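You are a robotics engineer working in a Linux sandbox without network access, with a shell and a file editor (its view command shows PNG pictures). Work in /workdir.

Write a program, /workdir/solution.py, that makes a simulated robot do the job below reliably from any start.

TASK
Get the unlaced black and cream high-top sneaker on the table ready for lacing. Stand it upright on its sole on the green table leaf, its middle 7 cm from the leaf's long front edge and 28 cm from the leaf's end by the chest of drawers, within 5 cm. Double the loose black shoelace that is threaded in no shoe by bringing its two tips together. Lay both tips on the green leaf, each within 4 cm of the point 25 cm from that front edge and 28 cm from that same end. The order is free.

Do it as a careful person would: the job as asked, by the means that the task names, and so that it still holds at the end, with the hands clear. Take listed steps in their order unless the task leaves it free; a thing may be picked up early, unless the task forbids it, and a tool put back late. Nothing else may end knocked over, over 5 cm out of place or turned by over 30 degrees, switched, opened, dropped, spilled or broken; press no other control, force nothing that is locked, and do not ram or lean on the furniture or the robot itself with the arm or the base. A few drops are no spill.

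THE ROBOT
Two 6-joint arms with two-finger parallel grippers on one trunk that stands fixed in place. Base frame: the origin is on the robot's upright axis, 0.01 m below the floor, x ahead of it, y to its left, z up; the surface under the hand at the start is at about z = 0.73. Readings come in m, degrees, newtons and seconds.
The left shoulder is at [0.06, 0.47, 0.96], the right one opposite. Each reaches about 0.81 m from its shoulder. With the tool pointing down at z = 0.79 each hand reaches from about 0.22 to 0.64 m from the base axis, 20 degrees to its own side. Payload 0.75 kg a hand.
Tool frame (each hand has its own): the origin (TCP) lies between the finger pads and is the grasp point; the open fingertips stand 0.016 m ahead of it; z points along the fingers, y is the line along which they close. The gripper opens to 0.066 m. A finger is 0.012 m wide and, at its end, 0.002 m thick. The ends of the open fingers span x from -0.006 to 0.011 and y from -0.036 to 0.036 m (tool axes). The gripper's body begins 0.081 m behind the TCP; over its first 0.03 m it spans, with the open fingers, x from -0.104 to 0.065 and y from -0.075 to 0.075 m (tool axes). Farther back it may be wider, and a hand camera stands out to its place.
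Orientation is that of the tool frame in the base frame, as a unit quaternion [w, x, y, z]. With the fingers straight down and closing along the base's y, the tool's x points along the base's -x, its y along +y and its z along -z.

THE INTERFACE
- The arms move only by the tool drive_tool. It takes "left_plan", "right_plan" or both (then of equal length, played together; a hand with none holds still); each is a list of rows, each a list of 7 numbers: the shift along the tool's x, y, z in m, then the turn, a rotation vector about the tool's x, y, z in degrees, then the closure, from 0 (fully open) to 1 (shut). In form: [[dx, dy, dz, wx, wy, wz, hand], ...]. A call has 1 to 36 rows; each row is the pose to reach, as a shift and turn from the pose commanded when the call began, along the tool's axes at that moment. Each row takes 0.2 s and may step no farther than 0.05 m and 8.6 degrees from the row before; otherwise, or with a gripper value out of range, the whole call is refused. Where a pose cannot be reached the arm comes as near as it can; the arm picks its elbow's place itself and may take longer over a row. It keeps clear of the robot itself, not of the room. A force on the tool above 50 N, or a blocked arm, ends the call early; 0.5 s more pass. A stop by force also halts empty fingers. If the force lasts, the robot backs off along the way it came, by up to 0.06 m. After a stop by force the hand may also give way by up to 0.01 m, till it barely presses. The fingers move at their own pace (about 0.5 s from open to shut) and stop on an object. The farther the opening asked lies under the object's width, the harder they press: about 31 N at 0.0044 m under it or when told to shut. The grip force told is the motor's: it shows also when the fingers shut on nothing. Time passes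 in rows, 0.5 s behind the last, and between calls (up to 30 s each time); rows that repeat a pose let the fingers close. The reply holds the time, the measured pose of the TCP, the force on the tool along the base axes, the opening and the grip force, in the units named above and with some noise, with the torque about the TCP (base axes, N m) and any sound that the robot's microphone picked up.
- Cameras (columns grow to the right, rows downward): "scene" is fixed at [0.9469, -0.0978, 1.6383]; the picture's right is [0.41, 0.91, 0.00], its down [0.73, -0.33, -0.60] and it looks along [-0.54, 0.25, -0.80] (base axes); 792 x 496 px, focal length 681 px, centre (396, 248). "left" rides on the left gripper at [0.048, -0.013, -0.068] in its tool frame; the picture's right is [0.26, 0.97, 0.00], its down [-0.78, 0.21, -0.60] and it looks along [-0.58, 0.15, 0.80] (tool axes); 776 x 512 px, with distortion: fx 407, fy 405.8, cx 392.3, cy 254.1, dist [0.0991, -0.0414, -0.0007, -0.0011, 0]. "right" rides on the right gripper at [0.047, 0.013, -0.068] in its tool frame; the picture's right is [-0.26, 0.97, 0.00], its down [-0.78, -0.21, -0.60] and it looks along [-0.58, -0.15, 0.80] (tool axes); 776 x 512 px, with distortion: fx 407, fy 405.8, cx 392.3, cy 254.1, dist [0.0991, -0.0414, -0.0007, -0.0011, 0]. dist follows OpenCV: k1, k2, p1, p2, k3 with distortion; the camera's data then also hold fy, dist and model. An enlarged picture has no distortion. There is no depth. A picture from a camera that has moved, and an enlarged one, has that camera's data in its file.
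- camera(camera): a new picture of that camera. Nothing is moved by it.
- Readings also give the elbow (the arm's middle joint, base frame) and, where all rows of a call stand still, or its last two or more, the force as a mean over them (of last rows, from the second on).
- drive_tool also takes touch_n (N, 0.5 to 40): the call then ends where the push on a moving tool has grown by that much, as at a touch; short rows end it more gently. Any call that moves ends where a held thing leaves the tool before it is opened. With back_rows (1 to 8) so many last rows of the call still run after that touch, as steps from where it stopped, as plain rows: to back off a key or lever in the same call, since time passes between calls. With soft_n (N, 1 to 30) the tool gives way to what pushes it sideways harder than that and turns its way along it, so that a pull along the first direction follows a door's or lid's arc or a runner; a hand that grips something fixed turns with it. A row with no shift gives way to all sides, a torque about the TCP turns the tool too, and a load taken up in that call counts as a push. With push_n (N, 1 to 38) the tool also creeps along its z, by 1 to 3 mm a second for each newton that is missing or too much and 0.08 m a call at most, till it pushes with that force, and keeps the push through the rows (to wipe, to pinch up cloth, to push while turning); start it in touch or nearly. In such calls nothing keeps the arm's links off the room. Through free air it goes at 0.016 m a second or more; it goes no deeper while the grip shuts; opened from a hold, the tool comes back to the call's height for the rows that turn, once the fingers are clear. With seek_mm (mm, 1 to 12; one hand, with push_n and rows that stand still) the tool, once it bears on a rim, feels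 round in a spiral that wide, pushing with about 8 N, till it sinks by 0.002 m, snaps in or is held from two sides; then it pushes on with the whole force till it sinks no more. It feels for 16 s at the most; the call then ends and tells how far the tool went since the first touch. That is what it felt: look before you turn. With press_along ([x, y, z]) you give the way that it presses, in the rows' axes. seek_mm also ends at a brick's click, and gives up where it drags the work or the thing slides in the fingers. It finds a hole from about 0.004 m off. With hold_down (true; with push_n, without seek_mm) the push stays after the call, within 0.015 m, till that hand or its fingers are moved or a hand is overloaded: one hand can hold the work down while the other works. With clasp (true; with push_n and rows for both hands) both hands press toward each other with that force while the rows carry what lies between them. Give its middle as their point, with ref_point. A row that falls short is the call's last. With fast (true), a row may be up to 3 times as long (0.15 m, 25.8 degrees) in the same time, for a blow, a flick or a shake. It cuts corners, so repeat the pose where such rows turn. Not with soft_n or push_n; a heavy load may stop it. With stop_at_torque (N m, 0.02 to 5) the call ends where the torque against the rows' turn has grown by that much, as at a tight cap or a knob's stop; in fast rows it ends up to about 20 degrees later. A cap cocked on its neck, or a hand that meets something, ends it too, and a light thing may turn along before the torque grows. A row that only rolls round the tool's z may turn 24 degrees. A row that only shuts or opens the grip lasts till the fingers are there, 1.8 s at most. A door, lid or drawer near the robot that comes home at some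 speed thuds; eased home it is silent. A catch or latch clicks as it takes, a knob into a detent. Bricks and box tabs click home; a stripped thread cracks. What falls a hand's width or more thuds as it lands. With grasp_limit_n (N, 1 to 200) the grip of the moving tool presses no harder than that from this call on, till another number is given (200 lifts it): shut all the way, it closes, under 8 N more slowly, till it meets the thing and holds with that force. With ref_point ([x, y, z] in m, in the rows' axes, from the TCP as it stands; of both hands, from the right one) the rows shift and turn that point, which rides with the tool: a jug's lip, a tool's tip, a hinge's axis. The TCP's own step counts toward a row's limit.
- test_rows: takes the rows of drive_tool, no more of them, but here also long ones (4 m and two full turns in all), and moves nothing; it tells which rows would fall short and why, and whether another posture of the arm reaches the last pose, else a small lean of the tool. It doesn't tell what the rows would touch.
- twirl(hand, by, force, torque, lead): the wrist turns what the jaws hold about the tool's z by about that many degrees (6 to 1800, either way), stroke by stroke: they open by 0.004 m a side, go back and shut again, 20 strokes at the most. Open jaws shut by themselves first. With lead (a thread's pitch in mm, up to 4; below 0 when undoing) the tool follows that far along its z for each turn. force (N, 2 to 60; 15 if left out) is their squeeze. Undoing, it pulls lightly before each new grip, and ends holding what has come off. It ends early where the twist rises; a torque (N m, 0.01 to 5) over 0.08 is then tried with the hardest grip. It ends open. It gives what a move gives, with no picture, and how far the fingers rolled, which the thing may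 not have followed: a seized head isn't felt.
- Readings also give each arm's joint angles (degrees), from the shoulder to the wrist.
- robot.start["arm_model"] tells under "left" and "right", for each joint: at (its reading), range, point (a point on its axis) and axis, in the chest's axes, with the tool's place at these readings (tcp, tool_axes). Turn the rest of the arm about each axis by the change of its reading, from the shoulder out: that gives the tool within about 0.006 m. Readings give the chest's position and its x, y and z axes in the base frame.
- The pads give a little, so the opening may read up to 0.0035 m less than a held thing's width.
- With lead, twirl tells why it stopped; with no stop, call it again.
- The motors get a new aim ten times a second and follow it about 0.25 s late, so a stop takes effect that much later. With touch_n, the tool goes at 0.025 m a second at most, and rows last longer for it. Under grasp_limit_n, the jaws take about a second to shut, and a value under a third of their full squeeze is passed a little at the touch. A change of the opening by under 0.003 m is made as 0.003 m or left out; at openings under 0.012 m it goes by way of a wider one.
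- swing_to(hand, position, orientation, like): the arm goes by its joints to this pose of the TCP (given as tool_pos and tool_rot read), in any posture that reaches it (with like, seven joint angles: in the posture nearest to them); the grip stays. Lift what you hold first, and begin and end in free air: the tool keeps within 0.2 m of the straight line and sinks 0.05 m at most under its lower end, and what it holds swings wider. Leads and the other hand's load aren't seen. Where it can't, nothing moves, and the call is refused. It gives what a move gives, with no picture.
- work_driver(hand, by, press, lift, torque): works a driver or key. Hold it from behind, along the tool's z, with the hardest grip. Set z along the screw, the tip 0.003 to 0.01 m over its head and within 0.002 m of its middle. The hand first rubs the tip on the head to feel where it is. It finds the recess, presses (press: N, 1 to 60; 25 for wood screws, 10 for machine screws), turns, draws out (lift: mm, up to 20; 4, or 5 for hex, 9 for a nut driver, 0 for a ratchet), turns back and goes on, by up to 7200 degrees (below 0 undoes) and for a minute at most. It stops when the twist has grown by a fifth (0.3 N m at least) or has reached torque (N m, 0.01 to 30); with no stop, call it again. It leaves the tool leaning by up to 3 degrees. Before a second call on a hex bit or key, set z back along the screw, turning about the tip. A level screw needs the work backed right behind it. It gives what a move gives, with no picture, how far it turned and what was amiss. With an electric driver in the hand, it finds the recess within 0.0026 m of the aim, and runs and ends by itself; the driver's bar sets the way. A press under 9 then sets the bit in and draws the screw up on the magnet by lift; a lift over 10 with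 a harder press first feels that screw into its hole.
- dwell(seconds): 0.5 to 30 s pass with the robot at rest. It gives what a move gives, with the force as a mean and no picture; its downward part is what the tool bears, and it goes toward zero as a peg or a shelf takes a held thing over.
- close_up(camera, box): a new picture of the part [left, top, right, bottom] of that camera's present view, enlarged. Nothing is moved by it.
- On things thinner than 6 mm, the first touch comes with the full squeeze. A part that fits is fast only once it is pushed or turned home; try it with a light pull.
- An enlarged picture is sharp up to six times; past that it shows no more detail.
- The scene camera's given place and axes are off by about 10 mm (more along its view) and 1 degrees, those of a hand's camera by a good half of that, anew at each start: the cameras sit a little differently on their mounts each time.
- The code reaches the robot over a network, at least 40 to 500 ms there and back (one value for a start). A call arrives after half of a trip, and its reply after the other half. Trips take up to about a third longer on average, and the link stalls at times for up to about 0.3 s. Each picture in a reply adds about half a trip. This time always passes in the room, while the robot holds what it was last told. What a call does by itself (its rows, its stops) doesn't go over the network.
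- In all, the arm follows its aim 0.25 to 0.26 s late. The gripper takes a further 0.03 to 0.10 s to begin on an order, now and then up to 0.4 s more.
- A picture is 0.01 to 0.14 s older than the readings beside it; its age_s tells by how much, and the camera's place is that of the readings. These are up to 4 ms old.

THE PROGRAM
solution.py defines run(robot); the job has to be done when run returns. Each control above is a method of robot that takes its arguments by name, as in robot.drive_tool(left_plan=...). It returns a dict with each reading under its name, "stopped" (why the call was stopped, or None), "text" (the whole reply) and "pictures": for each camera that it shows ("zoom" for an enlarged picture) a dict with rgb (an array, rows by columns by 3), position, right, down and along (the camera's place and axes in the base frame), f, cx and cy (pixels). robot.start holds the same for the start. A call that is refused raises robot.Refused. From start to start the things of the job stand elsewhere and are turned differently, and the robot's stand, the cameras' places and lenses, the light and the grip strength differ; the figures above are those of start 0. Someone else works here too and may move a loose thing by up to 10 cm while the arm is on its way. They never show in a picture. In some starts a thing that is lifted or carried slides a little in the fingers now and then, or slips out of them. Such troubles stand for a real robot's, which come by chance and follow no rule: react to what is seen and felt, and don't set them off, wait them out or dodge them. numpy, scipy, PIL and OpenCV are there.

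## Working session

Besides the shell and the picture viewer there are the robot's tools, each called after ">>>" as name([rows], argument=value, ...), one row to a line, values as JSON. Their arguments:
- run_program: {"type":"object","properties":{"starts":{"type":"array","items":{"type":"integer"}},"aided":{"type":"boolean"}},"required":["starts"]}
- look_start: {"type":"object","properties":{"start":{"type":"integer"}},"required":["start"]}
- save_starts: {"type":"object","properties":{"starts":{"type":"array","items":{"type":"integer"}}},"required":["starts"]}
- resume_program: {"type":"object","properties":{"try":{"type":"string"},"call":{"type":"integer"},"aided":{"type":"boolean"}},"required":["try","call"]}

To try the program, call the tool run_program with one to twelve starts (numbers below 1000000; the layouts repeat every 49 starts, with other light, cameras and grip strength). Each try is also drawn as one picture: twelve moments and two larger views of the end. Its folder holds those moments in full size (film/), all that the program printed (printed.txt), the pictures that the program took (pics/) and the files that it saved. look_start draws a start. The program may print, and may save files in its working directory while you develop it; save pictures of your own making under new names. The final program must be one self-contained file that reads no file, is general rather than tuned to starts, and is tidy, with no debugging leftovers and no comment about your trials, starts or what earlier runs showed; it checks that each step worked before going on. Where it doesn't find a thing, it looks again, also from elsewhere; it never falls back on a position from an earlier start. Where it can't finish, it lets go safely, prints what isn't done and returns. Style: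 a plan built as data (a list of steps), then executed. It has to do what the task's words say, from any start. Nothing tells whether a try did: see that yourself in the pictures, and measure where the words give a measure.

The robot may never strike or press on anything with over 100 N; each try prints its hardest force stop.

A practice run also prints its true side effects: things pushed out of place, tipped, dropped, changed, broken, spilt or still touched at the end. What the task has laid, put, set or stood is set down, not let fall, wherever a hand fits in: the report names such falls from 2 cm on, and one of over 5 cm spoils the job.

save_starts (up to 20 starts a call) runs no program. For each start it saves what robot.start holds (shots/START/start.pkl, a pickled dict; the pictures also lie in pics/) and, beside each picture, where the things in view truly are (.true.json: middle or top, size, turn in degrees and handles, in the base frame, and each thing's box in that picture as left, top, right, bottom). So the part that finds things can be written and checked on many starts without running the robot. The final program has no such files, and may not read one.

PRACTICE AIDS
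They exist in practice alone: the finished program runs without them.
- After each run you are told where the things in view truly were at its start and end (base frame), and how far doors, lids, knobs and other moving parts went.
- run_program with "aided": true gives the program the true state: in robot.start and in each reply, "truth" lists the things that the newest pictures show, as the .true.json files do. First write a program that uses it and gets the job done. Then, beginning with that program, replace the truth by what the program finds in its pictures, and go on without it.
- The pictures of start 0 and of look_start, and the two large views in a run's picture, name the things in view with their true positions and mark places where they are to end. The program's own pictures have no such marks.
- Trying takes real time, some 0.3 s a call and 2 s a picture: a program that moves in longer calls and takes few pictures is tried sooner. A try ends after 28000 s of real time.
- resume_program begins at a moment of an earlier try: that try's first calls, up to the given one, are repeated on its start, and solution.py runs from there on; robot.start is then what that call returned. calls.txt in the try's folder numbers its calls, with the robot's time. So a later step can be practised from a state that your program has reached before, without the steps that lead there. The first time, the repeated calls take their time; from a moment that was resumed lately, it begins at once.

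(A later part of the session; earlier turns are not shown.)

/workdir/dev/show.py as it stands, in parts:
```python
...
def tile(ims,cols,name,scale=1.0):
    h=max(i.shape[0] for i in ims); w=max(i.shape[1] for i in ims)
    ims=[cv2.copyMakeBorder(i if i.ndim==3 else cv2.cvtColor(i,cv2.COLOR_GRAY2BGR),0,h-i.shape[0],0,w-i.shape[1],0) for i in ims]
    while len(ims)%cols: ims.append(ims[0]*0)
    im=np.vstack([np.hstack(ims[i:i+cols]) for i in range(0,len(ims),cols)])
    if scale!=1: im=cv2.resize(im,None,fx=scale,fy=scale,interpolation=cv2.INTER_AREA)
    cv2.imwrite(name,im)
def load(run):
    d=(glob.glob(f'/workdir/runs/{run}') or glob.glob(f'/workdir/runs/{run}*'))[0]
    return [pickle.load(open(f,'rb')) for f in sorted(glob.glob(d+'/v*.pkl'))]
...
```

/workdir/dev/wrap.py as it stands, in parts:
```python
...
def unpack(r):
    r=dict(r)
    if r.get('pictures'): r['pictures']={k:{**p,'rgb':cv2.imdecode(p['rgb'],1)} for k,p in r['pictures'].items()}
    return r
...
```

```bash
cd /workdir; cat src/p5*.py src/p6*.py
```

```text
# ---------------------------------------------------------------- moving

BRISK, GENTLE, SLOW = (0.035, rad(7)), (0.014, rad(5)), (0.007, rad(3))


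class Arm:
    """One arm. Every move is reckoned from the pose that was last read, which takes out sag and friction as it goes."""

    def __init__(self, robot, hand):
        self.robot, self.hand, self.closure = robot, hand, 0.0
        self.note(robot.start)
        self.first_picture = robot.start["pictures"][hand]
        self.mount = self.given_mount = inv(self.reading) @ camera_pose(self.first_picture)

    def note(self, reply):
        w, x, y, z = reply[self.hand + "_tool_rot"]
        self.reading = frame(Rotation.from_quat([x, y, z, w]).as_matrix(), reply[self.hand + "_tool_pos"])
        self.opening, self.squeeze = reply[self.hand + "_opening"], reply[self.hand + "_finger_force"]

    def send(self, rows):
        reply = self.robot.drive_tool(**{self.hand + "_plan": [[*map(float, row), self.closure] for row in rows]})
        self.note(reply)
        if reply["stopped"]:
            raise Setback(f"the {self.hand} hand was stopped: {reply['stopped']}")

    def drive(self, readings, pace=BRISK, rest=0):
        """Pass through the poses (base frame, as they are to read), and rest for some rows at the last."""
        poses = [self.reading]
        for target in readings:
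            steps = max(apart(poses[-1], target) / pace[0], norm(rotvec_of(inv(poses[-1]) @ target)) / pace[1])
            poses += list(blend(poses[-1], target, np.linspace(0, 1, int(steps) + 2)[1:]))
        poses = np.array(poses + poses[-1:] * rest)
        for first in range(0, len(poses) - 1, 20):
            steps = inv(poses[first]) @ poses[first + 1:first + 21]
            self.send(np.c_[place_of(steps), np.degrees(rotvec_of(steps))])

    def grip(self, opening):
        self.closure = float(np.clip(1 - opening / OPEN, 0, 1))
        self.send(np.zeros((3, 6)))

    def picture(self):
        """A picture, with the tool's reading at that moment."""
        picture = self.robot.camera(camera=self.hand)["pictures"][self.hand]
        return picture, camera_pose(picture) @ inv(self.given_mount)


def perch(hand, position, yaw, tilt, towards):
    """A pose in the base frame as given for the right hand, mirrored for the left."""
    side = 1 if hand == "right" else -1
    return frame(pointing(side * rad(yaw), rad(tilt), side * rad(towards)), np.array(position) * [1, side, 1])


# ---------------------------------------------------------------- the job

PARK = ((0.33, -0.36, 1.15), -135, 35, 25)
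OUTLOOKS = [[((0.36, -0.13, 1.17), -115, 38, 45), ((0.42, -0.08, 1.17), -115, 52, 45)],
            [((0.42, -0.26, 1.13), -150, 30, 25), ((0.3, -0.15, 1.15), 0, 0, 0)],
            [((0.46, -0.16, 1.05), -80, 35, 50), ((0.44, -0.3, 1.05), -170, 20, 20)]]


class Job:
    def __init__(self, robot):
        self.arms = {hand: Arm(robot, hand) for hand in HANDS}
        self.atlas = self.shoe = None
        self.lace = np.zeros(AREA_POINTS.shape[:2], np.float32)
        self.leads, self.laid, self.rounds = [], [], 0

    # ---- moves

    def tool(self, arm):
        return self.atlas.true(arm.hand, arm.reading)

    def travel(self, arm, reading):
        """Through free air to a pose (base frame), no higher than it takes to stay clear of everything."""
        leaf = self.atlas.leaf if self.atlas else planar(0, 0, 0, 0.73)
        for height in (0, 0.08, 0.14, 0.2, 0.26) if self.shoe is not None else (0.28,):
            ends = np.array([within_reach(arm.hand, raised(pose, max(leaf[2, 3] + height - pose[2, 3], 0)))
                             for pose in (arm.reading, reading)])
            first, last = joints(arm.hand, ends)
            way = tool_at(arm.hand, np.linspace(first, last, 2 + int(abs(last - first).max() / rad(12))))
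            tools = inv(leaf) @ way
            room = np.minimum(clearance(tools, leaf, self.shoe, arm.opening), tools[:, 2, 3] - FINGERTIP)
            if room.min() > min(0.04, room[0] - 0.003, room[-1] - 0.003):
                break
        arm.drive([*way, reading], rest=2)

    def park(self, arm):
        if apart(arm.reading, perch(arm.hand, *PARK)) > 0.04:
            self.travel(arm, perch(arm.hand, *PARK))

    def take_turn(self, hand):
        """The arm that is to work, once the other is out of its way."""
        for other in HANDS:
            if other != hand:
                self.park(self.arms[other])
        return self.arms[hand]

    def hover(self, arm, tool):
        self.travel(arm, within_reach(arm.hand, self.atlas.reading(arm.hand, tool)))

    def reach(self, arm, tool, pace=GENTLE, slack=0.003, tries=3):
        """Straight to a pose, with corrections until the arm has got there."""
        reading = self.atlas.reading(arm.hand, tool)
        for _ in range(tries):
            arm.drive([reading], pace)
            if apart(arm.reading, reading) < slack:
                break

    def touch_down(self, arm, tool):
        """Sink to a pose and on from there, until something bears the hand."""
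        arm.drive([self.atlas.reading(arm.hand, tool)], SLOW)
        for _ in range(8):
            before = arm.reading
            arm.drive([raised(before, -0.005)], SLOW)
            if before[2, 3] - arm.reading[2, 3] < 0.002 and self.tool(arm)[2, 3] < tool[2, 3] + 0.03:
                return
        raise Setback("the table was not felt")

    def withdraw(self, arm, way):
        for _ in range(2):
            start = arm.reading
            arm.drive([within_reach(arm.hand, raised(backed(start, 0.7 * way), 0.3 * way))], GENTLE)
            way -= apart(start, arm.reading)
            if way < 0.02:
                break

    def carry(self, arm, path, lift, holds):
        """Lift what is pinched a little and take it along the path, feeling after every stretch that it is still there."""
        self.reach(arm, raised(path[0], lift), SLOW, slack=0.008)
        for stretch in np.array_split(raised(path[1:], lift), 6):
            if not holds():
                raise Setback("it slipped out of the fingers")
            arm.drive([self.atlas.reading(arm.hand, tool) for tool in stretch], GENTLE)
        self.reach(arm, raised(path[-1], 0.8 * lift), slack=0.005, tries=2)

    def let_go(self):
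        """After a setback: set down whatever is held, open, and rise clear of it."""
        for arm in self.arms.values():
            if self.atlas and self.tool(arm)[2, 3] < 0.2:
                if arm.closure == 1:
                    if arm.opening > 0.0007:
                        self.touch_down(arm, self.tool(arm))
                    arm.grip(SHOE_OPENING if arm.opening > 0.006 else 0.015)
                self.withdraw(arm, 0.09)
            if arm.closure:
                arm.grip(OPEN)

    # ---- looks

    def look(self, arm):
        picture, reading = arm.picture()
        view = View(picture, arm.mount, arm.opening)
        view.pose = self.atlas.learn_borders(Atlas.locator(arm.hand, reading), arm.mount, *border_rays(view))() @ arm.mount
        return view

    def outlooks(self):
        """Each arm in turn at its places high over the table; later rounds look from elsewhere as well."""
        places = OUTLOOKS[0] + (OUTLOOKS[1 + self.rounds % 2] if self.rounds else [])
        self.rounds += 1
        for hand in sorted(HANDS, key=lambda hand: -apart(self.arms[hand].reading, perch(hand, *PARK))):
            arm = self.take_turn(hand)
            for place in places:
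                self.travel(arm, perch(hand, *place))
                yield arm

    def take_stock(self, views):
        """Find the sneaker, the lace and whatever may be a tip of it in views from high up."""
        shoe, fit, seen = find_shoe(views, np.arange(0.04, 0.56, 0.02), np.arange(0, 0.52, 0.02), rad(np.arange(0, 360, 15)))
        self.shoe = shoe if fit > 0.2 and seen > 0.01 else None
        inks = [ink_map(view, self.shoe) for view in views]
        self.lace = (np.sum([strands(ink) > 0.5 for ink in inks], 0) > 0).astype(np.float32)
        found = sorted((tip for ink in inks for tip in find_tips(ink)), key=lambda tip: -tip.score)
        leads = []
        while found:
            near = [tip for tip in found if apart(tip.pose, found[0].pose) < 0.025]
            found = [tip for tip in found if apart(tip.pose, near[0].pose) >= 0.025]
            x, y = near[0].pose[:2, 3]
            usual = 1 if x < 0.35 and y > 0.01 else 0.3
            leads.append(Tip(near[0].pose, usual * sum(tip.score for tip in near[:len(views)])))
        self.leads = sorted(leads, key=lambda tip: -tip.score)[:6]

    def overview(self):
        self.take_stock([self.look(arm) for arm in self.outlooks()])

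    def survey(self):
        """Find the leaf, and learn from it how the cameras and the joints are off."""
        for arm in self.arms.values():
            arm.drive([within_reach(arm.hand, raised(arm.reading, max(1.08 - arm.reading[2, 3], 0)))])
        shots = [(arm, *arm.picture()) for arm in self.outlooks()]
        for arm in self.arms.values():
            arm.mount = fit_mount([arm.first_picture] + [picture for who, picture, _ in shots if who is arm], arm.given_mount)
        views = [View(picture, arm.mount) for arm, picture, _ in shots]
        borders = [border_rays(view) for view in views]
        leaf = rough_leaf([reading @ arm.mount for arm, _, reading in shots], borders)
        if leaf is None:
            raise Setback("the green leaf is not in sight")
        self.atlas = Atlas(leaf)
        tools = [self.atlas.learn_borders(Atlas.locator(arm.hand, reading), arm.mount, *rays)
                 for (arm, _, reading), rays in zip(shots, borders)]
        for view, tool, (arm, _, _) in zip(views, tools, shots):
            view.pose = tool() @ arm.mount
        self.take_stock(views)

    def check_shoe(self, arm):
        """Look at the sneaker from close by, since it may have been moved. Gives how far its collar is from where it was."""
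        x, y, yaw = *self.shoe[:2, 3], yaw_of(self.shoe)
        shoe, fit, seen = find_shoe([self.look(arm)], x + np.linspace(-0.03, 0.03, 7), y + np.linspace(-0.03, 0.03, 7),
                                    yaw + rad(np.linspace(-15, 15, 7)))
        collar = planar(-0.085, 0, 0)
        moved = apart(shoe @ collar, self.shoe @ collar)
        if fit < 0.2 or seen < 0.003 or moved > 0.03:
            self.shoe = None
            raise Setback("the sneaker is not where it was")
        self.shoe = shoe
        return moved

    def close_tips(self, arm):
        return [tip.pose for tip in find_tips(ink_map(self.look(arm), self.shoe)) if tip.score > 0.4]

    # ---- the sneaker

    def stand_shoe(self):
        if self.shoe is None:
            self.overview()
            if self.shoe is None:
                raise Setback("the sneaker is not to be seen upright on the table")
            if self.shoe_stands():
                return
        plan = plan_shoe(self.atlas, self.shoe, self.lace)
        arm, grip = self.take_turn(plan.hand), inv(self.shoe) @ plan.path[0]
        self.hover(arm, backed(plan.path[0], 0.14))
        self.check_shoe(arm)
        self.reach(arm, backed(self.shoe @ grip, 0.06))
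        self.check_shoe(arm)
        arm.grip(SHOE_OPENING)
        self.reach(arm, backed(self.shoe @ grip, 0.055), tries=2)
        for way in (0.028, 0):
            self.reach(arm, backed(self.shoe @ grip, way), SLOW, tries=1)
            if apart(self.tool(arm), backed(self.shoe @ grip, way)) > 0.014 + 0.2 * way:
                self.shoe = None
                raise Setback("a finger did not get into the sneaker")
        self.shoe = None
        arm.grip(0)
        if not 0.005 < arm.opening < 0.038:
            raise Setback("the collar is not between the fingers")
        path = plan.path.copy()
        path[0] = self.tool(arm)
        self.carry(arm, path, SHOE_LIFT, lambda: arm.opening > 0.004)
        self.touch_down(arm, raised(path[-1], 0.008))
        arm.grip(SHOE_OPENING)
        self.withdraw(arm, 0.09)
        arm.grip(OPEN)
        self.overview()

    def shoe_stands(self):
        return self.shoe is not None and norm(self.shoe[:2, 3] - SHOE_GOAL) < 0.04 and self.shoe[0, 3] > 0.052

    # ---- the lace

    def spot_for(self, tip):
        """Where a tip goes: just to its own side of the goal, or beside the tip that lies there."""
        if not self.laid:
            return TIP_GOAL + [0, 0.009 * np.sign(tip[1, 3] - TIP_GOAL[1])]
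        sides = apply(self.laid[0], [[0, 0.018, 0], [0, -0.018, 0]])[:, :2]
        return min(sides, key=lambda spot: norm(spot - TIP_GOAL) + 0.3 * norm(spot - tip[:2, 3]))

    def home_in(self, tip):
        """Bring a hand over what may be a tip, looking ever closer. Gives the arm and its plan, or None if it is no tip."""
        for height in (0.1, 0.1, 0.1, 0.045, 0.045):
            plan = plan_tip(self.atlas, self.shoe, tip, self.spot_for(tip))
            arm = self.take_turn(plan.hand)
            self.hover(arm, backed(plan.path[0], height))
            seen = [pose for pose in self.close_tips(arm) if all(apart(pose, other) > 0.008 for other in self.laid)]
            if not seen:
                return None
            before, tip = tip, min(seen, key=lambda pose: apart(pose, tip))
            if apart(before, tip) < 0.015 and abs(wrap(yaw_of(before) - yaw_of(tip))) < rad(20):
                return arm, plan, tip @ inv(before) @ plan.path[0]
        return None

    def lay_tip(self):
        if not self.leads:
            self.overview()
        aim = None
        while aim is None:
            if not self.leads:
                raise Setback("no further lace tip is to be seen")
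            lead = self.leads.pop(0).pose
            if all(apart(lead, other) > 0.012 for other in self.laid):
                aim = self.home_in(lead)
        arm, plan, pick = aim
        arm.grip(TIP_OPENING)
        self.reach(arm, raised(pick, 0.025))
        self.touch_down(arm, pick)
        self.atlas.learn(Atlas.locator(arm.hand, arm.reading),
                         lambda tool: np.array([apply(tool, finger_points(TIP_OPENING))[:, 2].min() / 0.002]))
        arm.grip(0)
        self.leads.insert(0, Tip(planar(*apply(pick, PAD)[:2], yaw_of(pick)), 1))
        if not 0.0007 < arm.opening < 0.005:
            raise Setback("the aglet is not between the fingers")
        self.leads.pop(0)
        self.carry(arm, blend(self.tool(arm), plan.path[-1], SHARES), TIP_LIFT, lambda: arm.opening > 0.0005)
        self.touch_down(arm, raised(plan.path[-1], 0.003))
        arm.grip(0.012)
        self.withdraw(arm, 0.09)
        arm.grip(OPEN)
        self.sort_tips(self.close_tips(arm))

    def sort_tips(self, tips):
        """Note which of the tips seen at the goal may stay; the others are to be moved."""
        tips = sorted(tips, key=lambda tip: norm(tip[:2, 3] - TIP_GOAL))
        self.laid = [tip for tip in tips[:2] if norm(tip[:2, 3] - TIP_GOAL) < 0.025 and apart(tip, tips[0]) < 0.03]
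        self.leads = [Tip(tip, 1) for tip in tips[len(self.laid):]] + self.leads

    def clear_hands(self):
        for arm in self.arms.values():
            self.park(arm)

    def hands_clear(self):
        return all(apart(arm.reading, perch(hand, *PARK)) < 0.05 for hand, arm in self.arms.items())


Step = namedtuple("Step", "name act done tries")
PLAN = [
    Step("find the green leaf", Job.survey, lambda job: job.atlas is not None, 3),
    Step("stand the sneaker at its place", Job.stand_shoe, Job.shoe_stands, 7),
    Step("lay one lace tip at its place", Job.lay_tip, lambda job: len(job.laid) >= 1, 6),
    Step("lay the other tip beside it", Job.lay_tip, lambda job: len(job.laid) == 2, 8),
    Step("take the hands clear", Job.clear_hands, Job.hands_clear, 2),
]


def run(robot):
    job = Job(robot)
    for step in PLAN:
        for _ in range(step.tries):
            if step.done(job):
                break
            try:
                step.act(job)
            except (Setback, robot.Refused) as setback:
                print(f"{step.name}: {setback}")
                job.let_go()
    undone = [step.name for step in PLAN if not step.done(job)]
    print("Not done: " + "; ".join(undone) if undone else "Done.")
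```

```bash
cd /workdir; cat dev/wrap.py dev/build.py dev/u1.py dev/u4.py dev/show.py; cat solution.py
```

```text
import sys,pickle,time,functools,traceback
sys.path.insert(0,'/workdir/dev')
import numpy as np, cv2
import sol
from sol import *
np.set_printoptions(precision=3,suppress=True,linewidth=220)
def pack(r):
    r=dict(r); r.pop('text',None)
    if r.get('pictures'): r['pictures']={k:{**p,'rgb':cv2.imencode('.png',p['rgb'])[1]} for k,p in r['pictures'].items()}
    return r
def unpack(r):
    r=dict(r)
    if r.get('pictures'): r['pictures']={k:{**p,'rgb':cv2.imdecode(p['rgb'],1)} for k,p in r['pictures'].items()}
    return r
class Log:
    def __init__(s,robot,out=None):
        s.r=robot; s.start=robot.start; s.Refused=robot.Refused; s.log=[('start',{},pack(robot.start))]; s.things={}; s.tips=[]; s.last={}; s.out=out or open('diag.txt','w'); s.see(robot.start); s.npic=0; s.views=[]; s.job=None; s.close=0; s.keep=False
    def see(s,r):
        s.last.update(r)
        if r.get('pictures'):
            s.fresh=r.get('truth') or []
            for t in s.fresh: s.things[t['name']]=t
    def __getattr__(s,name):
        def call(**kw):
            r=getattr(s.r,name)(**kw); s.log.append((name,kw,pack(r))); s.see(r); s.npic+=name=='camera'; return r
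        return call
    def say(s,*a): print(f"[{len(s.log)-1} {s.last['time_s']:.0f}s p{s.npic}]",*a,file=s.out,flush=True)
    def leaf(s):
        L=s.things['table front leaf']; a=np.radians(L['yaw']); u=-np.array([np.cos(a),np.sin(a)])
        if u[1]<0: u=-u
        v=np.array([u[1],-u[0]]); o=np.array(L['top'][:2])-u*L['size'][0]/2-v*L['size'][1]/2
        return planar(o[0],o[1],np.arctan2(v[1],v[0]),L['top'][2])
    def true(s,name):
        if 'table front leaf' not in s.things: return []
        return [(inv(s.leaf())@planar(*t['centre'][:2],rad(t['yaw']),t['centre'][2]),t['tilt']) for t in s.fresh if t['name']==name]
def P(T): return 'None' if T is None else f"({T[0,3]*1000:.0f},{T[1,3]*1000:.0f},{T[2,3]*1000:.0f}|{np.degrees(yaw_of(T)):.0f})"
def after(owner,name,f):
    g=getattr(owner,name); g=getattr(g,'orig',g)
    def w(*a,**k):
        try: r=g(*a,**k)
        except Setback as e: R.say(name,'SETBACK',e); raise
        f(r,*a,**k); return r
    w.orig=g; setattr(owner,name,w)
def tilt(T): return round(np.degrees(np.arccos(min(1,-T[2,2]))))
def hook(log):
    global R; R=log
    tr=lambda n:' '.join(P(T)+f't{t}' for T,t in R.true(n))
    def looked(v,job,arm): R.job=job; v.rgb=R.last['pictures'][arm.hand]['rgb']; v.n=R.npic; v.hand=arm.hand; v.true_shoe=R.true('high-top sneaker'); v.true_tips=R.true('lace tip'); v.shoe=job.shoe; R.views.append(v) if R.keep else None
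    after(Job,'look',looked)
    def stock(r,job,views):
        R.job=job
        R.say('stock shoe',P(job.shoe),'true',tr('high-top sneaker'),'leads',' '.join(P(t.pose)+f'{t.score:.1f}' for t in job.leads),'true',tr('lace tip'))
        if R.things: R.say('  goal err',(apply(job.atlas.leaf,[0.25,0.28,0])-apply(R.leaf(),[0.25,0.28,0]))*1000)
    after(Job,'take_stock',stock)
    after(sol,'find_shoe',lambda r,*a,**k:R.say('  find_shoe',P(r[0]),f'fit {r[1]:.2f} seen {r[2]:.4f}','true',tr('high-top sneaker')))
    after(sol,'find_tips',lambda r,*a,**k:R.say('  tips',' '.join(P(t.pose)+f'{t.score:.2f}' for t in r[:5]),'true',tr('lace tip')) if getattr(R,'close',0) else None)
    g=getattr(Job.close_tips,'orig',Job.close_tips)
    def ct(*a,**k):
        R.close=1; r=g(*a,**k); R.close=0; return r
    ct.orig=g; Job.close_tips=ct
    for n in ('plan_shoe','plan_tip'): after(sol,n,lambda r,*a,n=n,**k:R.say(n,r.hand,f'{r.cost:.1f}',P(r.path[0]),tilt(r.path[0]),'->',P(r.path[-1]),tilt(r.path[-1])))
    F=lambda arm:np.array(R.last[arm.hand+'_force']).round()
    after(Job,'touch_down',lambda r,job,arm,tool,*a,**k:R.say('touch',P(job.tool(arm)),'aim',P(tool),F(arm)))
    after(Job,'carry',lambda r,job,arm,*a,**k:R.say('carried',P(job.tool(arm)),arm.opening))
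    after(Arm,'grip',lambda r,arm,o,*a,**k:R.say('grip',arm.hand,o,'->',arm.opening,arm.squeeze,P(R.job.tool(arm)) if R.job else '',F(arm)) if o==0 else None)
    sol.print=lambda *a:(R.say('PRINT',*a),print(*a))
def run(robot,main=None):
    log=Log(robot); hook(log); t=time.time()
    try:
        (main or sol.run)(log)
        if log.things:
            log.camera(camera='scene'); log.say('END shoe',*[P(T)+f't{t}' for T,t in log.true('high-top sneaker')],'tips',*[P(T) for T,t in log.true('lace tip')],f'real {time.time()-t:.0f} cpu {time.process_time():.0f}')
    finally: pickle.dump(log.log,open('log.pkl','wb'))
class Replay:
    class Refused(Exception): pass
    class End(Exception): pass
    def __init__(s,run):
        s.log=pickle.load(open(f'/workdir/runs/{run}/log.pkl','rb')); s.start=unpack(s.log[0][2]); s.i=0
    def __getattr__(s,name):
        def call(**kw):
            s.i+=1
            if s.i>=len(s.log) or s.log[s.i][0]!=name: raise Replay.End(f'{s.i} {name}')
            return unpack(s.log[s.i][2])
        return call
import glob
open('/workdir/dev/sol.py','w').write(''.join(open(f).read() for f in sorted(glob.glob('/workdir/src/p*.py'))).rstrip('\n')+'\n')
from sol import *
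from show import load,tile
import pickle,time,sys
from truth import things,leaf_frame
np.set_printoptions(precision=1,suppress=True,linewidth=200)
S=[0,1,3,4,6,9,17,20,28,33,40,45]
def qmat(q): return Rotation.from_quat([*q[1:],q[0]]).as_matrix()
def true_leaf(s):
    o,u,v,L=leaf_frame(s); return planar(o[0],o[1],np.arctan2(v[1],v[0]),L['top'][2])
def true_shoe(s):
    t=[t for t in things(s) if t['name']=='high-top sneaker'][0]
    return inv(true_leaf(s))@planar(t['centre'][0],t['centre'][1],np.radians(t['yaw']),t['foot_top_z'][0])
def true_tips(s): return [inv(true_leaf(s))@planar(*t['centre'][:2],rad(t['yaw']),t['centre'][2]) for t in things(s) if t['name']=='lace tip']
def solve(s,run=None):
    recs=load(run or f'007_start{s}'); d=pickle.load(open(f'/workdir/shots/{s}/start.pkl','rb')); M={};M2={}
    for h in HANDS:
        M[h]=inv(frame(qmat(d[h+'_tool_rot']),d[h+'_tool_pos']))@camera_pose(d['pictures'][h])
        M2[h]=fit_mount([r['pic'] for r in recs if r['cam']==h][:2]+[d['pictures'][h]],M[h])
    views=[]
    for r in recs:
        h=r['cam']
        if h=='scene': continue
        v=View(r['pic'],M2[h],r['read'][h+'_opening']); v.hand=h; v.rgb=r['pic']['rgb']; v.tag=r['tag']; v.reading=camera_pose(r['pic'])@inv(M[h]); v.borders=border_rays(v); views.append(v)
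    A=Atlas(rough_leaf([v.reading@M2[v.hand] for v in views[:4]],[v.borders for v in views[:4]]))
    f=[A.learn_borders(A.locator(v.hand,v.reading),M2[v.hand],*v.borders) for v in views]
    for v,g in zip(views,f): v.pose=g()@M2[v.hand]
    return views,A
def draw(v,Sh):
    im=v.rgb[:,:,::-1].copy(); P,Ar,C=FINE_SKIN
    f=((apply(inv(Sh),place_of(v.pose))-P)*Ar).sum(1)>0
    for q,c in zip(v.pixels(apply(Sh,P))[f].astype(int),C[f]):
        if 0<=q[0]<im.shape[1] and 0<=q[1]<im.shape[0]: im[q[1],q[0]]=(0,0,255) if c else (0,255,0)
    return im
if __name__=='__main__':
    ims=[]
    for s in S:
        t=time.time(); views,A=solve(s); t1=time.time(); g=[0.25,0.28,0]
        Sh,q,seen=find_shoe(views,np.arange(0.1,0.56,0.02),np.arange(0,0.5,0.02),rad(np.arange(0,360,15))); T=true_shoe(s)
        print(s,'goal',(apply(A.leaf,g)-apply(true_leaf(s),g))*1000,'shoe',apply(inv(T),place_of(Sh))[:2]*1000,np.degrees(yaw_of(inv(T)@Sh)).round(1),round(q,2),round(seen,4),round(t1-t,1),round(time.time()-t1,1))
        for v in views[1::2]:
            c=v.pixels(apply(Sh,[[0,0,0.07]]))[0].astype(int); c=np.clip(c,[160,160],[v.rgb.shape[1]-160,v.rgb.shape[0]-160]); ims.append(draw(v,Sh)[c[1]-160:c[1]+160,c[0]-160:c[0]+160])
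    tile(ims[:12],4,'out/a.png',1.3)
from u1 import *
np.set_printoptions(precision=2,suppress=True,linewidth=200)
lace=np.zeros(AREA_POINTS.shape[:2],np.float32)
def tilt(T): return round(np.degrees(np.arccos(min(1,-T[2,2]))))
for s in range(49):
    A=Atlas(true_leaf(s)); Sh=true_shoe(s); Sh[2,3]=0; t=time.time()
    try:
        p=plan_shoe(A,Sh,lace); G=inv(Sh)@p.path[0]; E=p.path[-1]@inv(G)
        out=f"{s} {p.hand[0]} {p.cost:.1f} grip {G[:2,3]*100} tilt {tilt(G)} goal {E[:2,3]} {np.degrees(yaw_of(E)):.0f} turn {np.degrees(np.unwrap(yaw_of(p.path@inv(G)))[-1]-yaw_of(Sh)):.0f}"
    except Setback as e: out=f'{s} {e}'; E=planar(0.08,0.28,1.57)
    t1=time.time()
    for T in true_tips(s):
        T[2,3]=0
        try: q=plan_tip(A,E,T,TIP_GOAL+[0,0.009*np.sign(T[1,3]-0.28)]); out+=f" | {q.hand[0]} {q.cost:.1f} {tilt(q.path[0])} {tilt(q.path[-1])}"
        except Setback as e: out+=f' | {e}'
    print(out)
print(t1-t,time.time()-t1)
import sys,glob,pickle,cv2,numpy as np
def tile(ims,cols,name,scale=1.0):
    h=max(i.shape[0] for i in ims); w=max(i.shape[1] for i in ims)
    ims=[cv2.copyMakeBorder(i if i.ndim==3 else cv2.cvtColor(i,cv2.COLOR_GRAY2BGR),0,h-i.shape[0],0,w-i.shape[1],0) for i in ims]
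    while len(ims)%cols: ims.append(ims[0]*0)
    im=np.vstack([np.hstack(ims[i:i+cols]) for i in range(0,len(ims),cols)])
    if scale!=1: im=cv2.resize(im,None,fx=scale,fy=scale,interpolation=cv2.INTER_AREA)
    cv2.imwrite(name,im)
def load(run):
    d=(glob.glob(f'/workdir/runs/{run}') or glob.glob(f'/workdir/runs/{run}*'))[0]
    return [pickle.load(open(f,'rb')) for f in sorted(glob.glob(d+'/v*.pkl'))]
if __name__=='__main__':
    V=load(sys.argv[1]); cols=int(sys.argv[2]); sc=float(sys.argv[3])
    idx=[int(a) for a in sys.argv[4:]] or range(len(V))
    ims=[]
    for i in idx:
        im=V[i]['pic']['rgb'][:,:,::-1].copy(); cv2.putText(im,f"{i} {V[i]['cam']} {V[i]['tag']}",(5,25),0,0.8,(0,255,255),2); ims.append(im)
    tile(ims,cols,'/workdir/dev/out/a.png',sc)
import sys; sys.path.insert(0,'/workdir/dev')
from wrap import run
```

```bash
cd /workdir; ls runs/012_start0 runs/012_start0/film; cat runs/012_start0/diag.txt | cut -c1-260; nproc; free -g
```

```text
runs/012_start0:
calls.txt
diag.txt
film
film.png
log.pkl
pics
printed.txt
solution.py

runs/012_start0/film:
00_0s.png
01_29s.png
02_66s.png
03_93s.png
04_128s.png
05_168s.png
06_232s.png
07_292s.png
08_365s.png
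09_453s.png
10_633s.png
11_698s.png
[14 29s p4]   find_shoe (335,324,0|-14) fit 0.42 seen 0.0495 true (335,323,75|-12)t0
[14 29s p4] stock shoe (335,324,0|-14) true (335,323,75|-12)t0 leads (274,124,0|130)1.7 (299,110,0|-179)1.2 (289,509,0|128)0.7 (287,537,0|74)0.7 (7,311,0|87)0.1 (8,541,0|-87)0.1 true (287,538,1|75)t2 (277,125,1|130)t2
[14 29s p4]   goal err [ 0.756  4.27  -0.927]
[14 29s p4] plan_shoe left 0.5 (211,353,119|76) 5 -> (71,407,119|-0) 5
[18 44s p5]   find_shoe (330,318,0|-11) fit 0.56 seen 0.0123 true (335,323,75|-12)t0
[21 48s p6]   find_shoe (338,318,0|-10) fit 0.62 seen 0.0064 true (335,323,75|-12)t0
[27 57s p6] grip left 0 -> 0.0214 31.0 (213,339,119|80) [-3.  3.  5.]
[37 73s p6] carried (71,406,153|-0) 0.02
[41 78s p6] touch (71,404,120|-0) aim (71,407,127|-0) [ 2. -5. 19.]
[69 156s p14]   find_shoe (63,279,0|-93) fit 0.47 seen 0.0372 true (70,274,75|-94)t0
[69 156s p14] stock shoe (63,279,0|-93) true (70,274,75|-94)t0 leads (274,125,0|125)3.0 (294,109,0|166)2.2 (287,537,0|74)1.7 (289,509,0|124)1.0 (460,682,0|-125)0.5 (305,465,0|-93)0.3 true (287,538,1|75)t2 (277,125,1|130)t3
[69 156s p14]   goal err [ 1.145  5.949 -0.58 ]
[69 156s p14] plan_tip right 1.4 (277,121,16|125) 0 -> (248,265,15|149) 24
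[73 175s p15]   tips (275,123,0|129)0.65 true (287,538,1|75)t2 (277,125,1|130)t3
[77 182s p15] touch (279,120,16|129) aim (278,119,16|129) [-20. -19.  11.]
[78 184s p15] grip right 0 -> 0.0018 31.3 (280,122,16|130) [-8. -8.  9.]
[88 197s p15] carried (249,266,32|149) 0.0016
[90 200s p15] touch (248,266,17|149) aim (248,265,18|149) [-15. -21.   9.]
[95 208s p16]   tips (257,285,0|103)0.74 true (287,538,1|75)t2 (259,285,1|99)t2
[95 208s p16] plan_tip right 1.4 (297,109,17|166) 8 -> (238,277,17|-167) 24
[97 212s p17]   tips (285,-19,0|94)0.19 true (287,538,1|75)t2 (259,285,1|99)t2
[97 212s p17] plan_tip left 1.3 (284,528,16|74) 16 -> (242,282,16|-165) 0
[102 230s p18]   tips (287,534,0|71)0.58 (304,475,0|-86)0.16 true (287,538,1|75)t2 (259,285,1|99)t2
[107 238s p18] touch (282,528,15|71) aim (284,525,16|71) [-11.   3.  16.]
[108 240s p18] grip left 0 -> 0.0016 31.3 (284,527,16|71) [-11.   4.  11.]
[117 256s p18] carried (243,281,31|-165) 0.0016
[119 258s p18] touch (245,279,21|-165) aim (242,282,19|-165) [-5.  5. 11.]
[124 265s p19]   tips (243,282,0|-177)0.85 true (243,284,2|-179)t9 (259,285,1|99)t1
[124 265s p19] plan_tip left 0.3 (291,505,16|124) 0 -> (245,301,16|-165) 0
[126 271s p20]   tips  true (259,285,1|99)t1
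[126 271s p20] plan_tip left 1.9 (459,680,16|55) 8 -> (240,298,16|45) 0
[128 277s p21]   tips (478,688,0|-0)0.38 (514,606,0|2)0.19 true (259,285,1|99)t1
[128 277s p21] plan_tip left 0.2 (305,470,16|-93) 0 -> (244,302,16|-150) 0
[132 289s p22]   tips  true (259,285,1|99)t1
[132 289s p22] PRINT lay the other tip beside it: no further lace tip is to be seen
[161 372s p30]   find_shoe (63,278,0|-93) fit 0.47 seen 0.0416 true (70,274,75|-94)t0
[161 372s p30] stock shoe (63,278,0|-93) true (70,274,75|-94)t0 leads (243,285,0|-177)4.5 (269,259,0|147)1.5 (304,244,0|157)0.4 (7,131,0|-86)0.2 (374,782,0|88)0.1 (376,756,0|-85)0.1 true (243,284,2|-179)t9 (259,285,1|99)t1
[161 372s p30]   goal err [ 0.061  4.891 -0.63 ]
[161 372s p30] plan_tip left 0.1 (271,257,17|147) 8 -> (246,263,16|150) 0
[166 394s p31]   tips  true (243,284,2|-179)t9 (259,285,1|99)t1
[166 394s p31] plan_tip left 0.5 (304,244,18|157) 16 -> (246,263,16|150) 0
[168 397s p32]   tips  true (243,284,2|-179)t9 (259,285,1|99)t1
[168 397s p32] plan_tip SETBACK a lace tip is out of reach
[168 397s p32] PRINT lay the other tip beside it: a lace tip is out of reach
[170 401s p32] plan_tip left 2.2 (374,775,16|88) 8 -> (245,301,16|-165) 0
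[173 408s p33]   tips (422,636,0|94)0.45 (393,657,0|-169)0.24 true (243,284,2|-179)t9 (259,285,1|99)t1
[173 408s p33] plan_tip left 1.7 (422,629,16|94) 8 -> (245,301,16|-165) 0
[175 412s p34]   tips (305,615,0|-92)0.14 true (243,284,2|-179)t9 (259,285,1|99)t1
[175 412s p34] plan_tip left 2.1 (377,753,16|95) 8 -> (240,298,16|45) 0
[177 416s p35]   tips (403,661,0|-175)1.00 (392,671,0|-160)0.64 (397,673,0|-167)0.27 true (243,284,2|-179)t9 (259,285,1|99)t1
[177 416s p35] plan_tip left 1.6 (398,674,16|-160) 8 -> (244,302,16|-150) 0
[180 423s p36]   tips (379,698,0|163)0.39 true (243,284,2|-179)t9 (259,285,1|99)t1 (385,950,3|-152)t0
[180 423s p36] PRINT lay the other tip beside it: no further lace tip is to be seen
[205 493s p44]   find_shoe (63,278,0|-94) fit 0.46 seen 0.0367 true (70,274,75|-94)t0
[205 493s p44] stock shoe (63,278,0|-94) true (70,274,75|-94)t0 leads (243,285,0|-176)4.0 (272,257,0|152)0.7 (305,324,0|-87)0.5 (293,237,0|-94)0.5 (305,398,0|94)0.2 (474,671,0|62)0.2 true (243,284,2|-179)t9 (259,285,1|99)t1
[205 493s p44]   goal err [ 0.328  5.08  -0.675]
[205 493s p44] plan_tip left 0.1 (275,256,17|152) 8 -> (246,263,16|150) 0
[211 521s p45]   tips  true (243,284,2|-179)t9 (259,285,1|99)t1
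[211 521s p45] plan_tip left 0.2 (304,329,16|-87) 0 -> (244,302,16|-150) 0
[214 529s p46]   tips (242,283,0|-177)0.69 (304,320,0|-86)0.19 true (243,284,2|-179)t9 (259,285,1|99)t1
[214 529s p46] plan_tip left 1.0 (294,247,16|-94) 16 -> (246,264,16|165) 0
[216 533s p47]   tips (304,324,0|-94)0.21 (304,331,0|-86)0.21 true (243,284,2|-179)t9 (259,285,1|99)t1
[216 533s p47] plan_tip left 0.5 (305,393,16|94) 0 -> (245,301,16|-165) 0
[219 542s p48]   tips  true (243,284,2|-179)t9 (259,285,1|99)t1
[219 542s p48] plan_tip left 2.4 (470,664,16|62) 8 -> (245,301,16|-165) 0
[221 547s p49]   tips (513,607,0|7)0.26 (379,696,0|-162)0.26 true (243,284,2|-179)t9 (259,285,1|99)t1
[221 547s p49] PRINT lay the other tip beside it: no further lace tip is to be seen
[253 640s p57]   find_shoe (63,279,0|-93) fit 0.46 seen 0.0425 true (70,274,75|-94)t0
[253 640s p57] stock shoe (63,279,0|-93) true (70,274,75|-94)t0 leads (242,285,0|-177)4.5 (269,259,0|143)1.1 (302,244,0|156)0.8 (512,606,0|-77)0.2 (7,127,0|-86)0.2 (374,782,0|86)0.1 true (243,284,2|-179)t9 (259,285,1|99)t1
[253 640s p57]   goal err [ 0.025  4.837 -0.859]
[253 640s p57] plan_tip left 0.1 (272,257,17|143) 8 -> (246,263,16|150) 0
[258 663s p58]   tips  true (243,284,2|-179)t9 (259,285,1|99)t1
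[258 663s p58] plan_tip left 0.5 (303,244,18|156) 16 -> (246,263,16|150) 0
[260 667s p59]   tips  true (243,284,2|-179)t9 (259,285,1|99)t1
[260 667s p59] plan_tip SETBACK a lace tip is out of reach
[260 667s p59] PRINT lay the other tip beside it: a lace tip is out of reach
[262 672s p59] plan_tip SETBACK a lace tip is out of reach
[262 672s p59] PRINT lay the other tip beside it: a lace tip is out of reach
[262 672s p59] plan_tip left 2.2 (373,775,16|86) 8 -> (245,301,16|-165) 0
[265 679s p60]   tips (421,637,0|103)0.42 (401,659,0|-168)0.38 (394,657,0|-161)0.36 (431,637,0|102)0.23 true (243,284,2|-179)t9 (259,285,1|99)t1
[265 679s p60] plan_tip left 1.6 (423,630,16|103) 8 -> (245,301,16|-165) 0
[267 683s p61]   tips (306,598,0|-94)0.18 true (243,284,2|-179)t9 (259,285,1|99)t1
[267 683s p61] PRINT lay the other tip beside it: no further lace tip is to be seen
[271 697s p61] PRINT Not done: lay the other tip beside it
[272 697s p62] END shoe (70,274,75|-94)t0 tips (243,284,2|-179) (259,285,1|99) real 605 cpu 47
2
               total        used        free      shared  buff/cache   available
Mem:               3           0           3           0           0           3
Swap:              0           0           0
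```

View /workdir/start0/pics/000_scene.png

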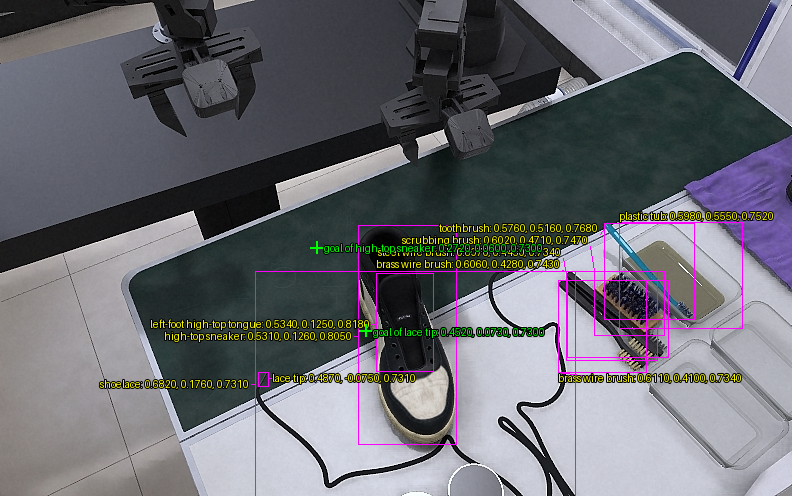

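```bash
cd /workdir/dev; cat > v1.py <<'E'
import sys,pickle,cv2,numpy as np
from wrap import unpack
from show import tile
run=sys.argv[1]; cols=int(sys.argv[2]); sc=float(sys.argv[3]); want=[int(a) for a in sys.argv[4:]]
log=pickle.load(open(f'/workdir/runs/{run}/log.pkl','rb')); n=0; ims=[]
for i,(name,kw,r) in enumerate(log):
    if name=='camera':
        n+=1
        if n in want or not want:
            im=unpack(r)['pictures'][kw['camera']]['rgb'][:,:,::-1].copy(); cv2.putText(im,f"p{n} c{i} {kw['camera']}",(5,25),0,0.8,(0,255,255),2); ims.append(im)
tile(ims,cols,'/workdir/dev/out/a.png',sc)
E
python3 v1.py 012_start0 2 1 15 16 18 19; sed -n 74,100p ../runs/012_start0/calls.txt | cut -c1-200
```

```text
74 177.3 s drive_tool
75 179.4 s drive_tool
76 181.0 s drive_tool
77 182.1 s drive_tool
78 183.8 s drive_tool
79 185.3 s drive_tool
80 186.7 s drive_tool
81 188.1 s drive_tool
82 189.4 s drive_tool
83 190.7 s drive_tool
84 191.9 s drive_tool
85 193.4 s drive_tool
86 194.6 s drive_tool
87 196.1 s drive_tool
88 197.2 s drive_tool
89 198.5 s drive_tool
90 199.6 s drive_tool
91 201.7 s drive_tool
92 203.9 s drive_tool
93 205.4 s drive_tool
94 208.1 s drive_tool
95 208.4 s camera
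96 211.8 s drive_tool
97 212.2 s camera
98 217.6 s drive_tool
99 220.1 s drive_tool
100 224.9 s drive_tool
```

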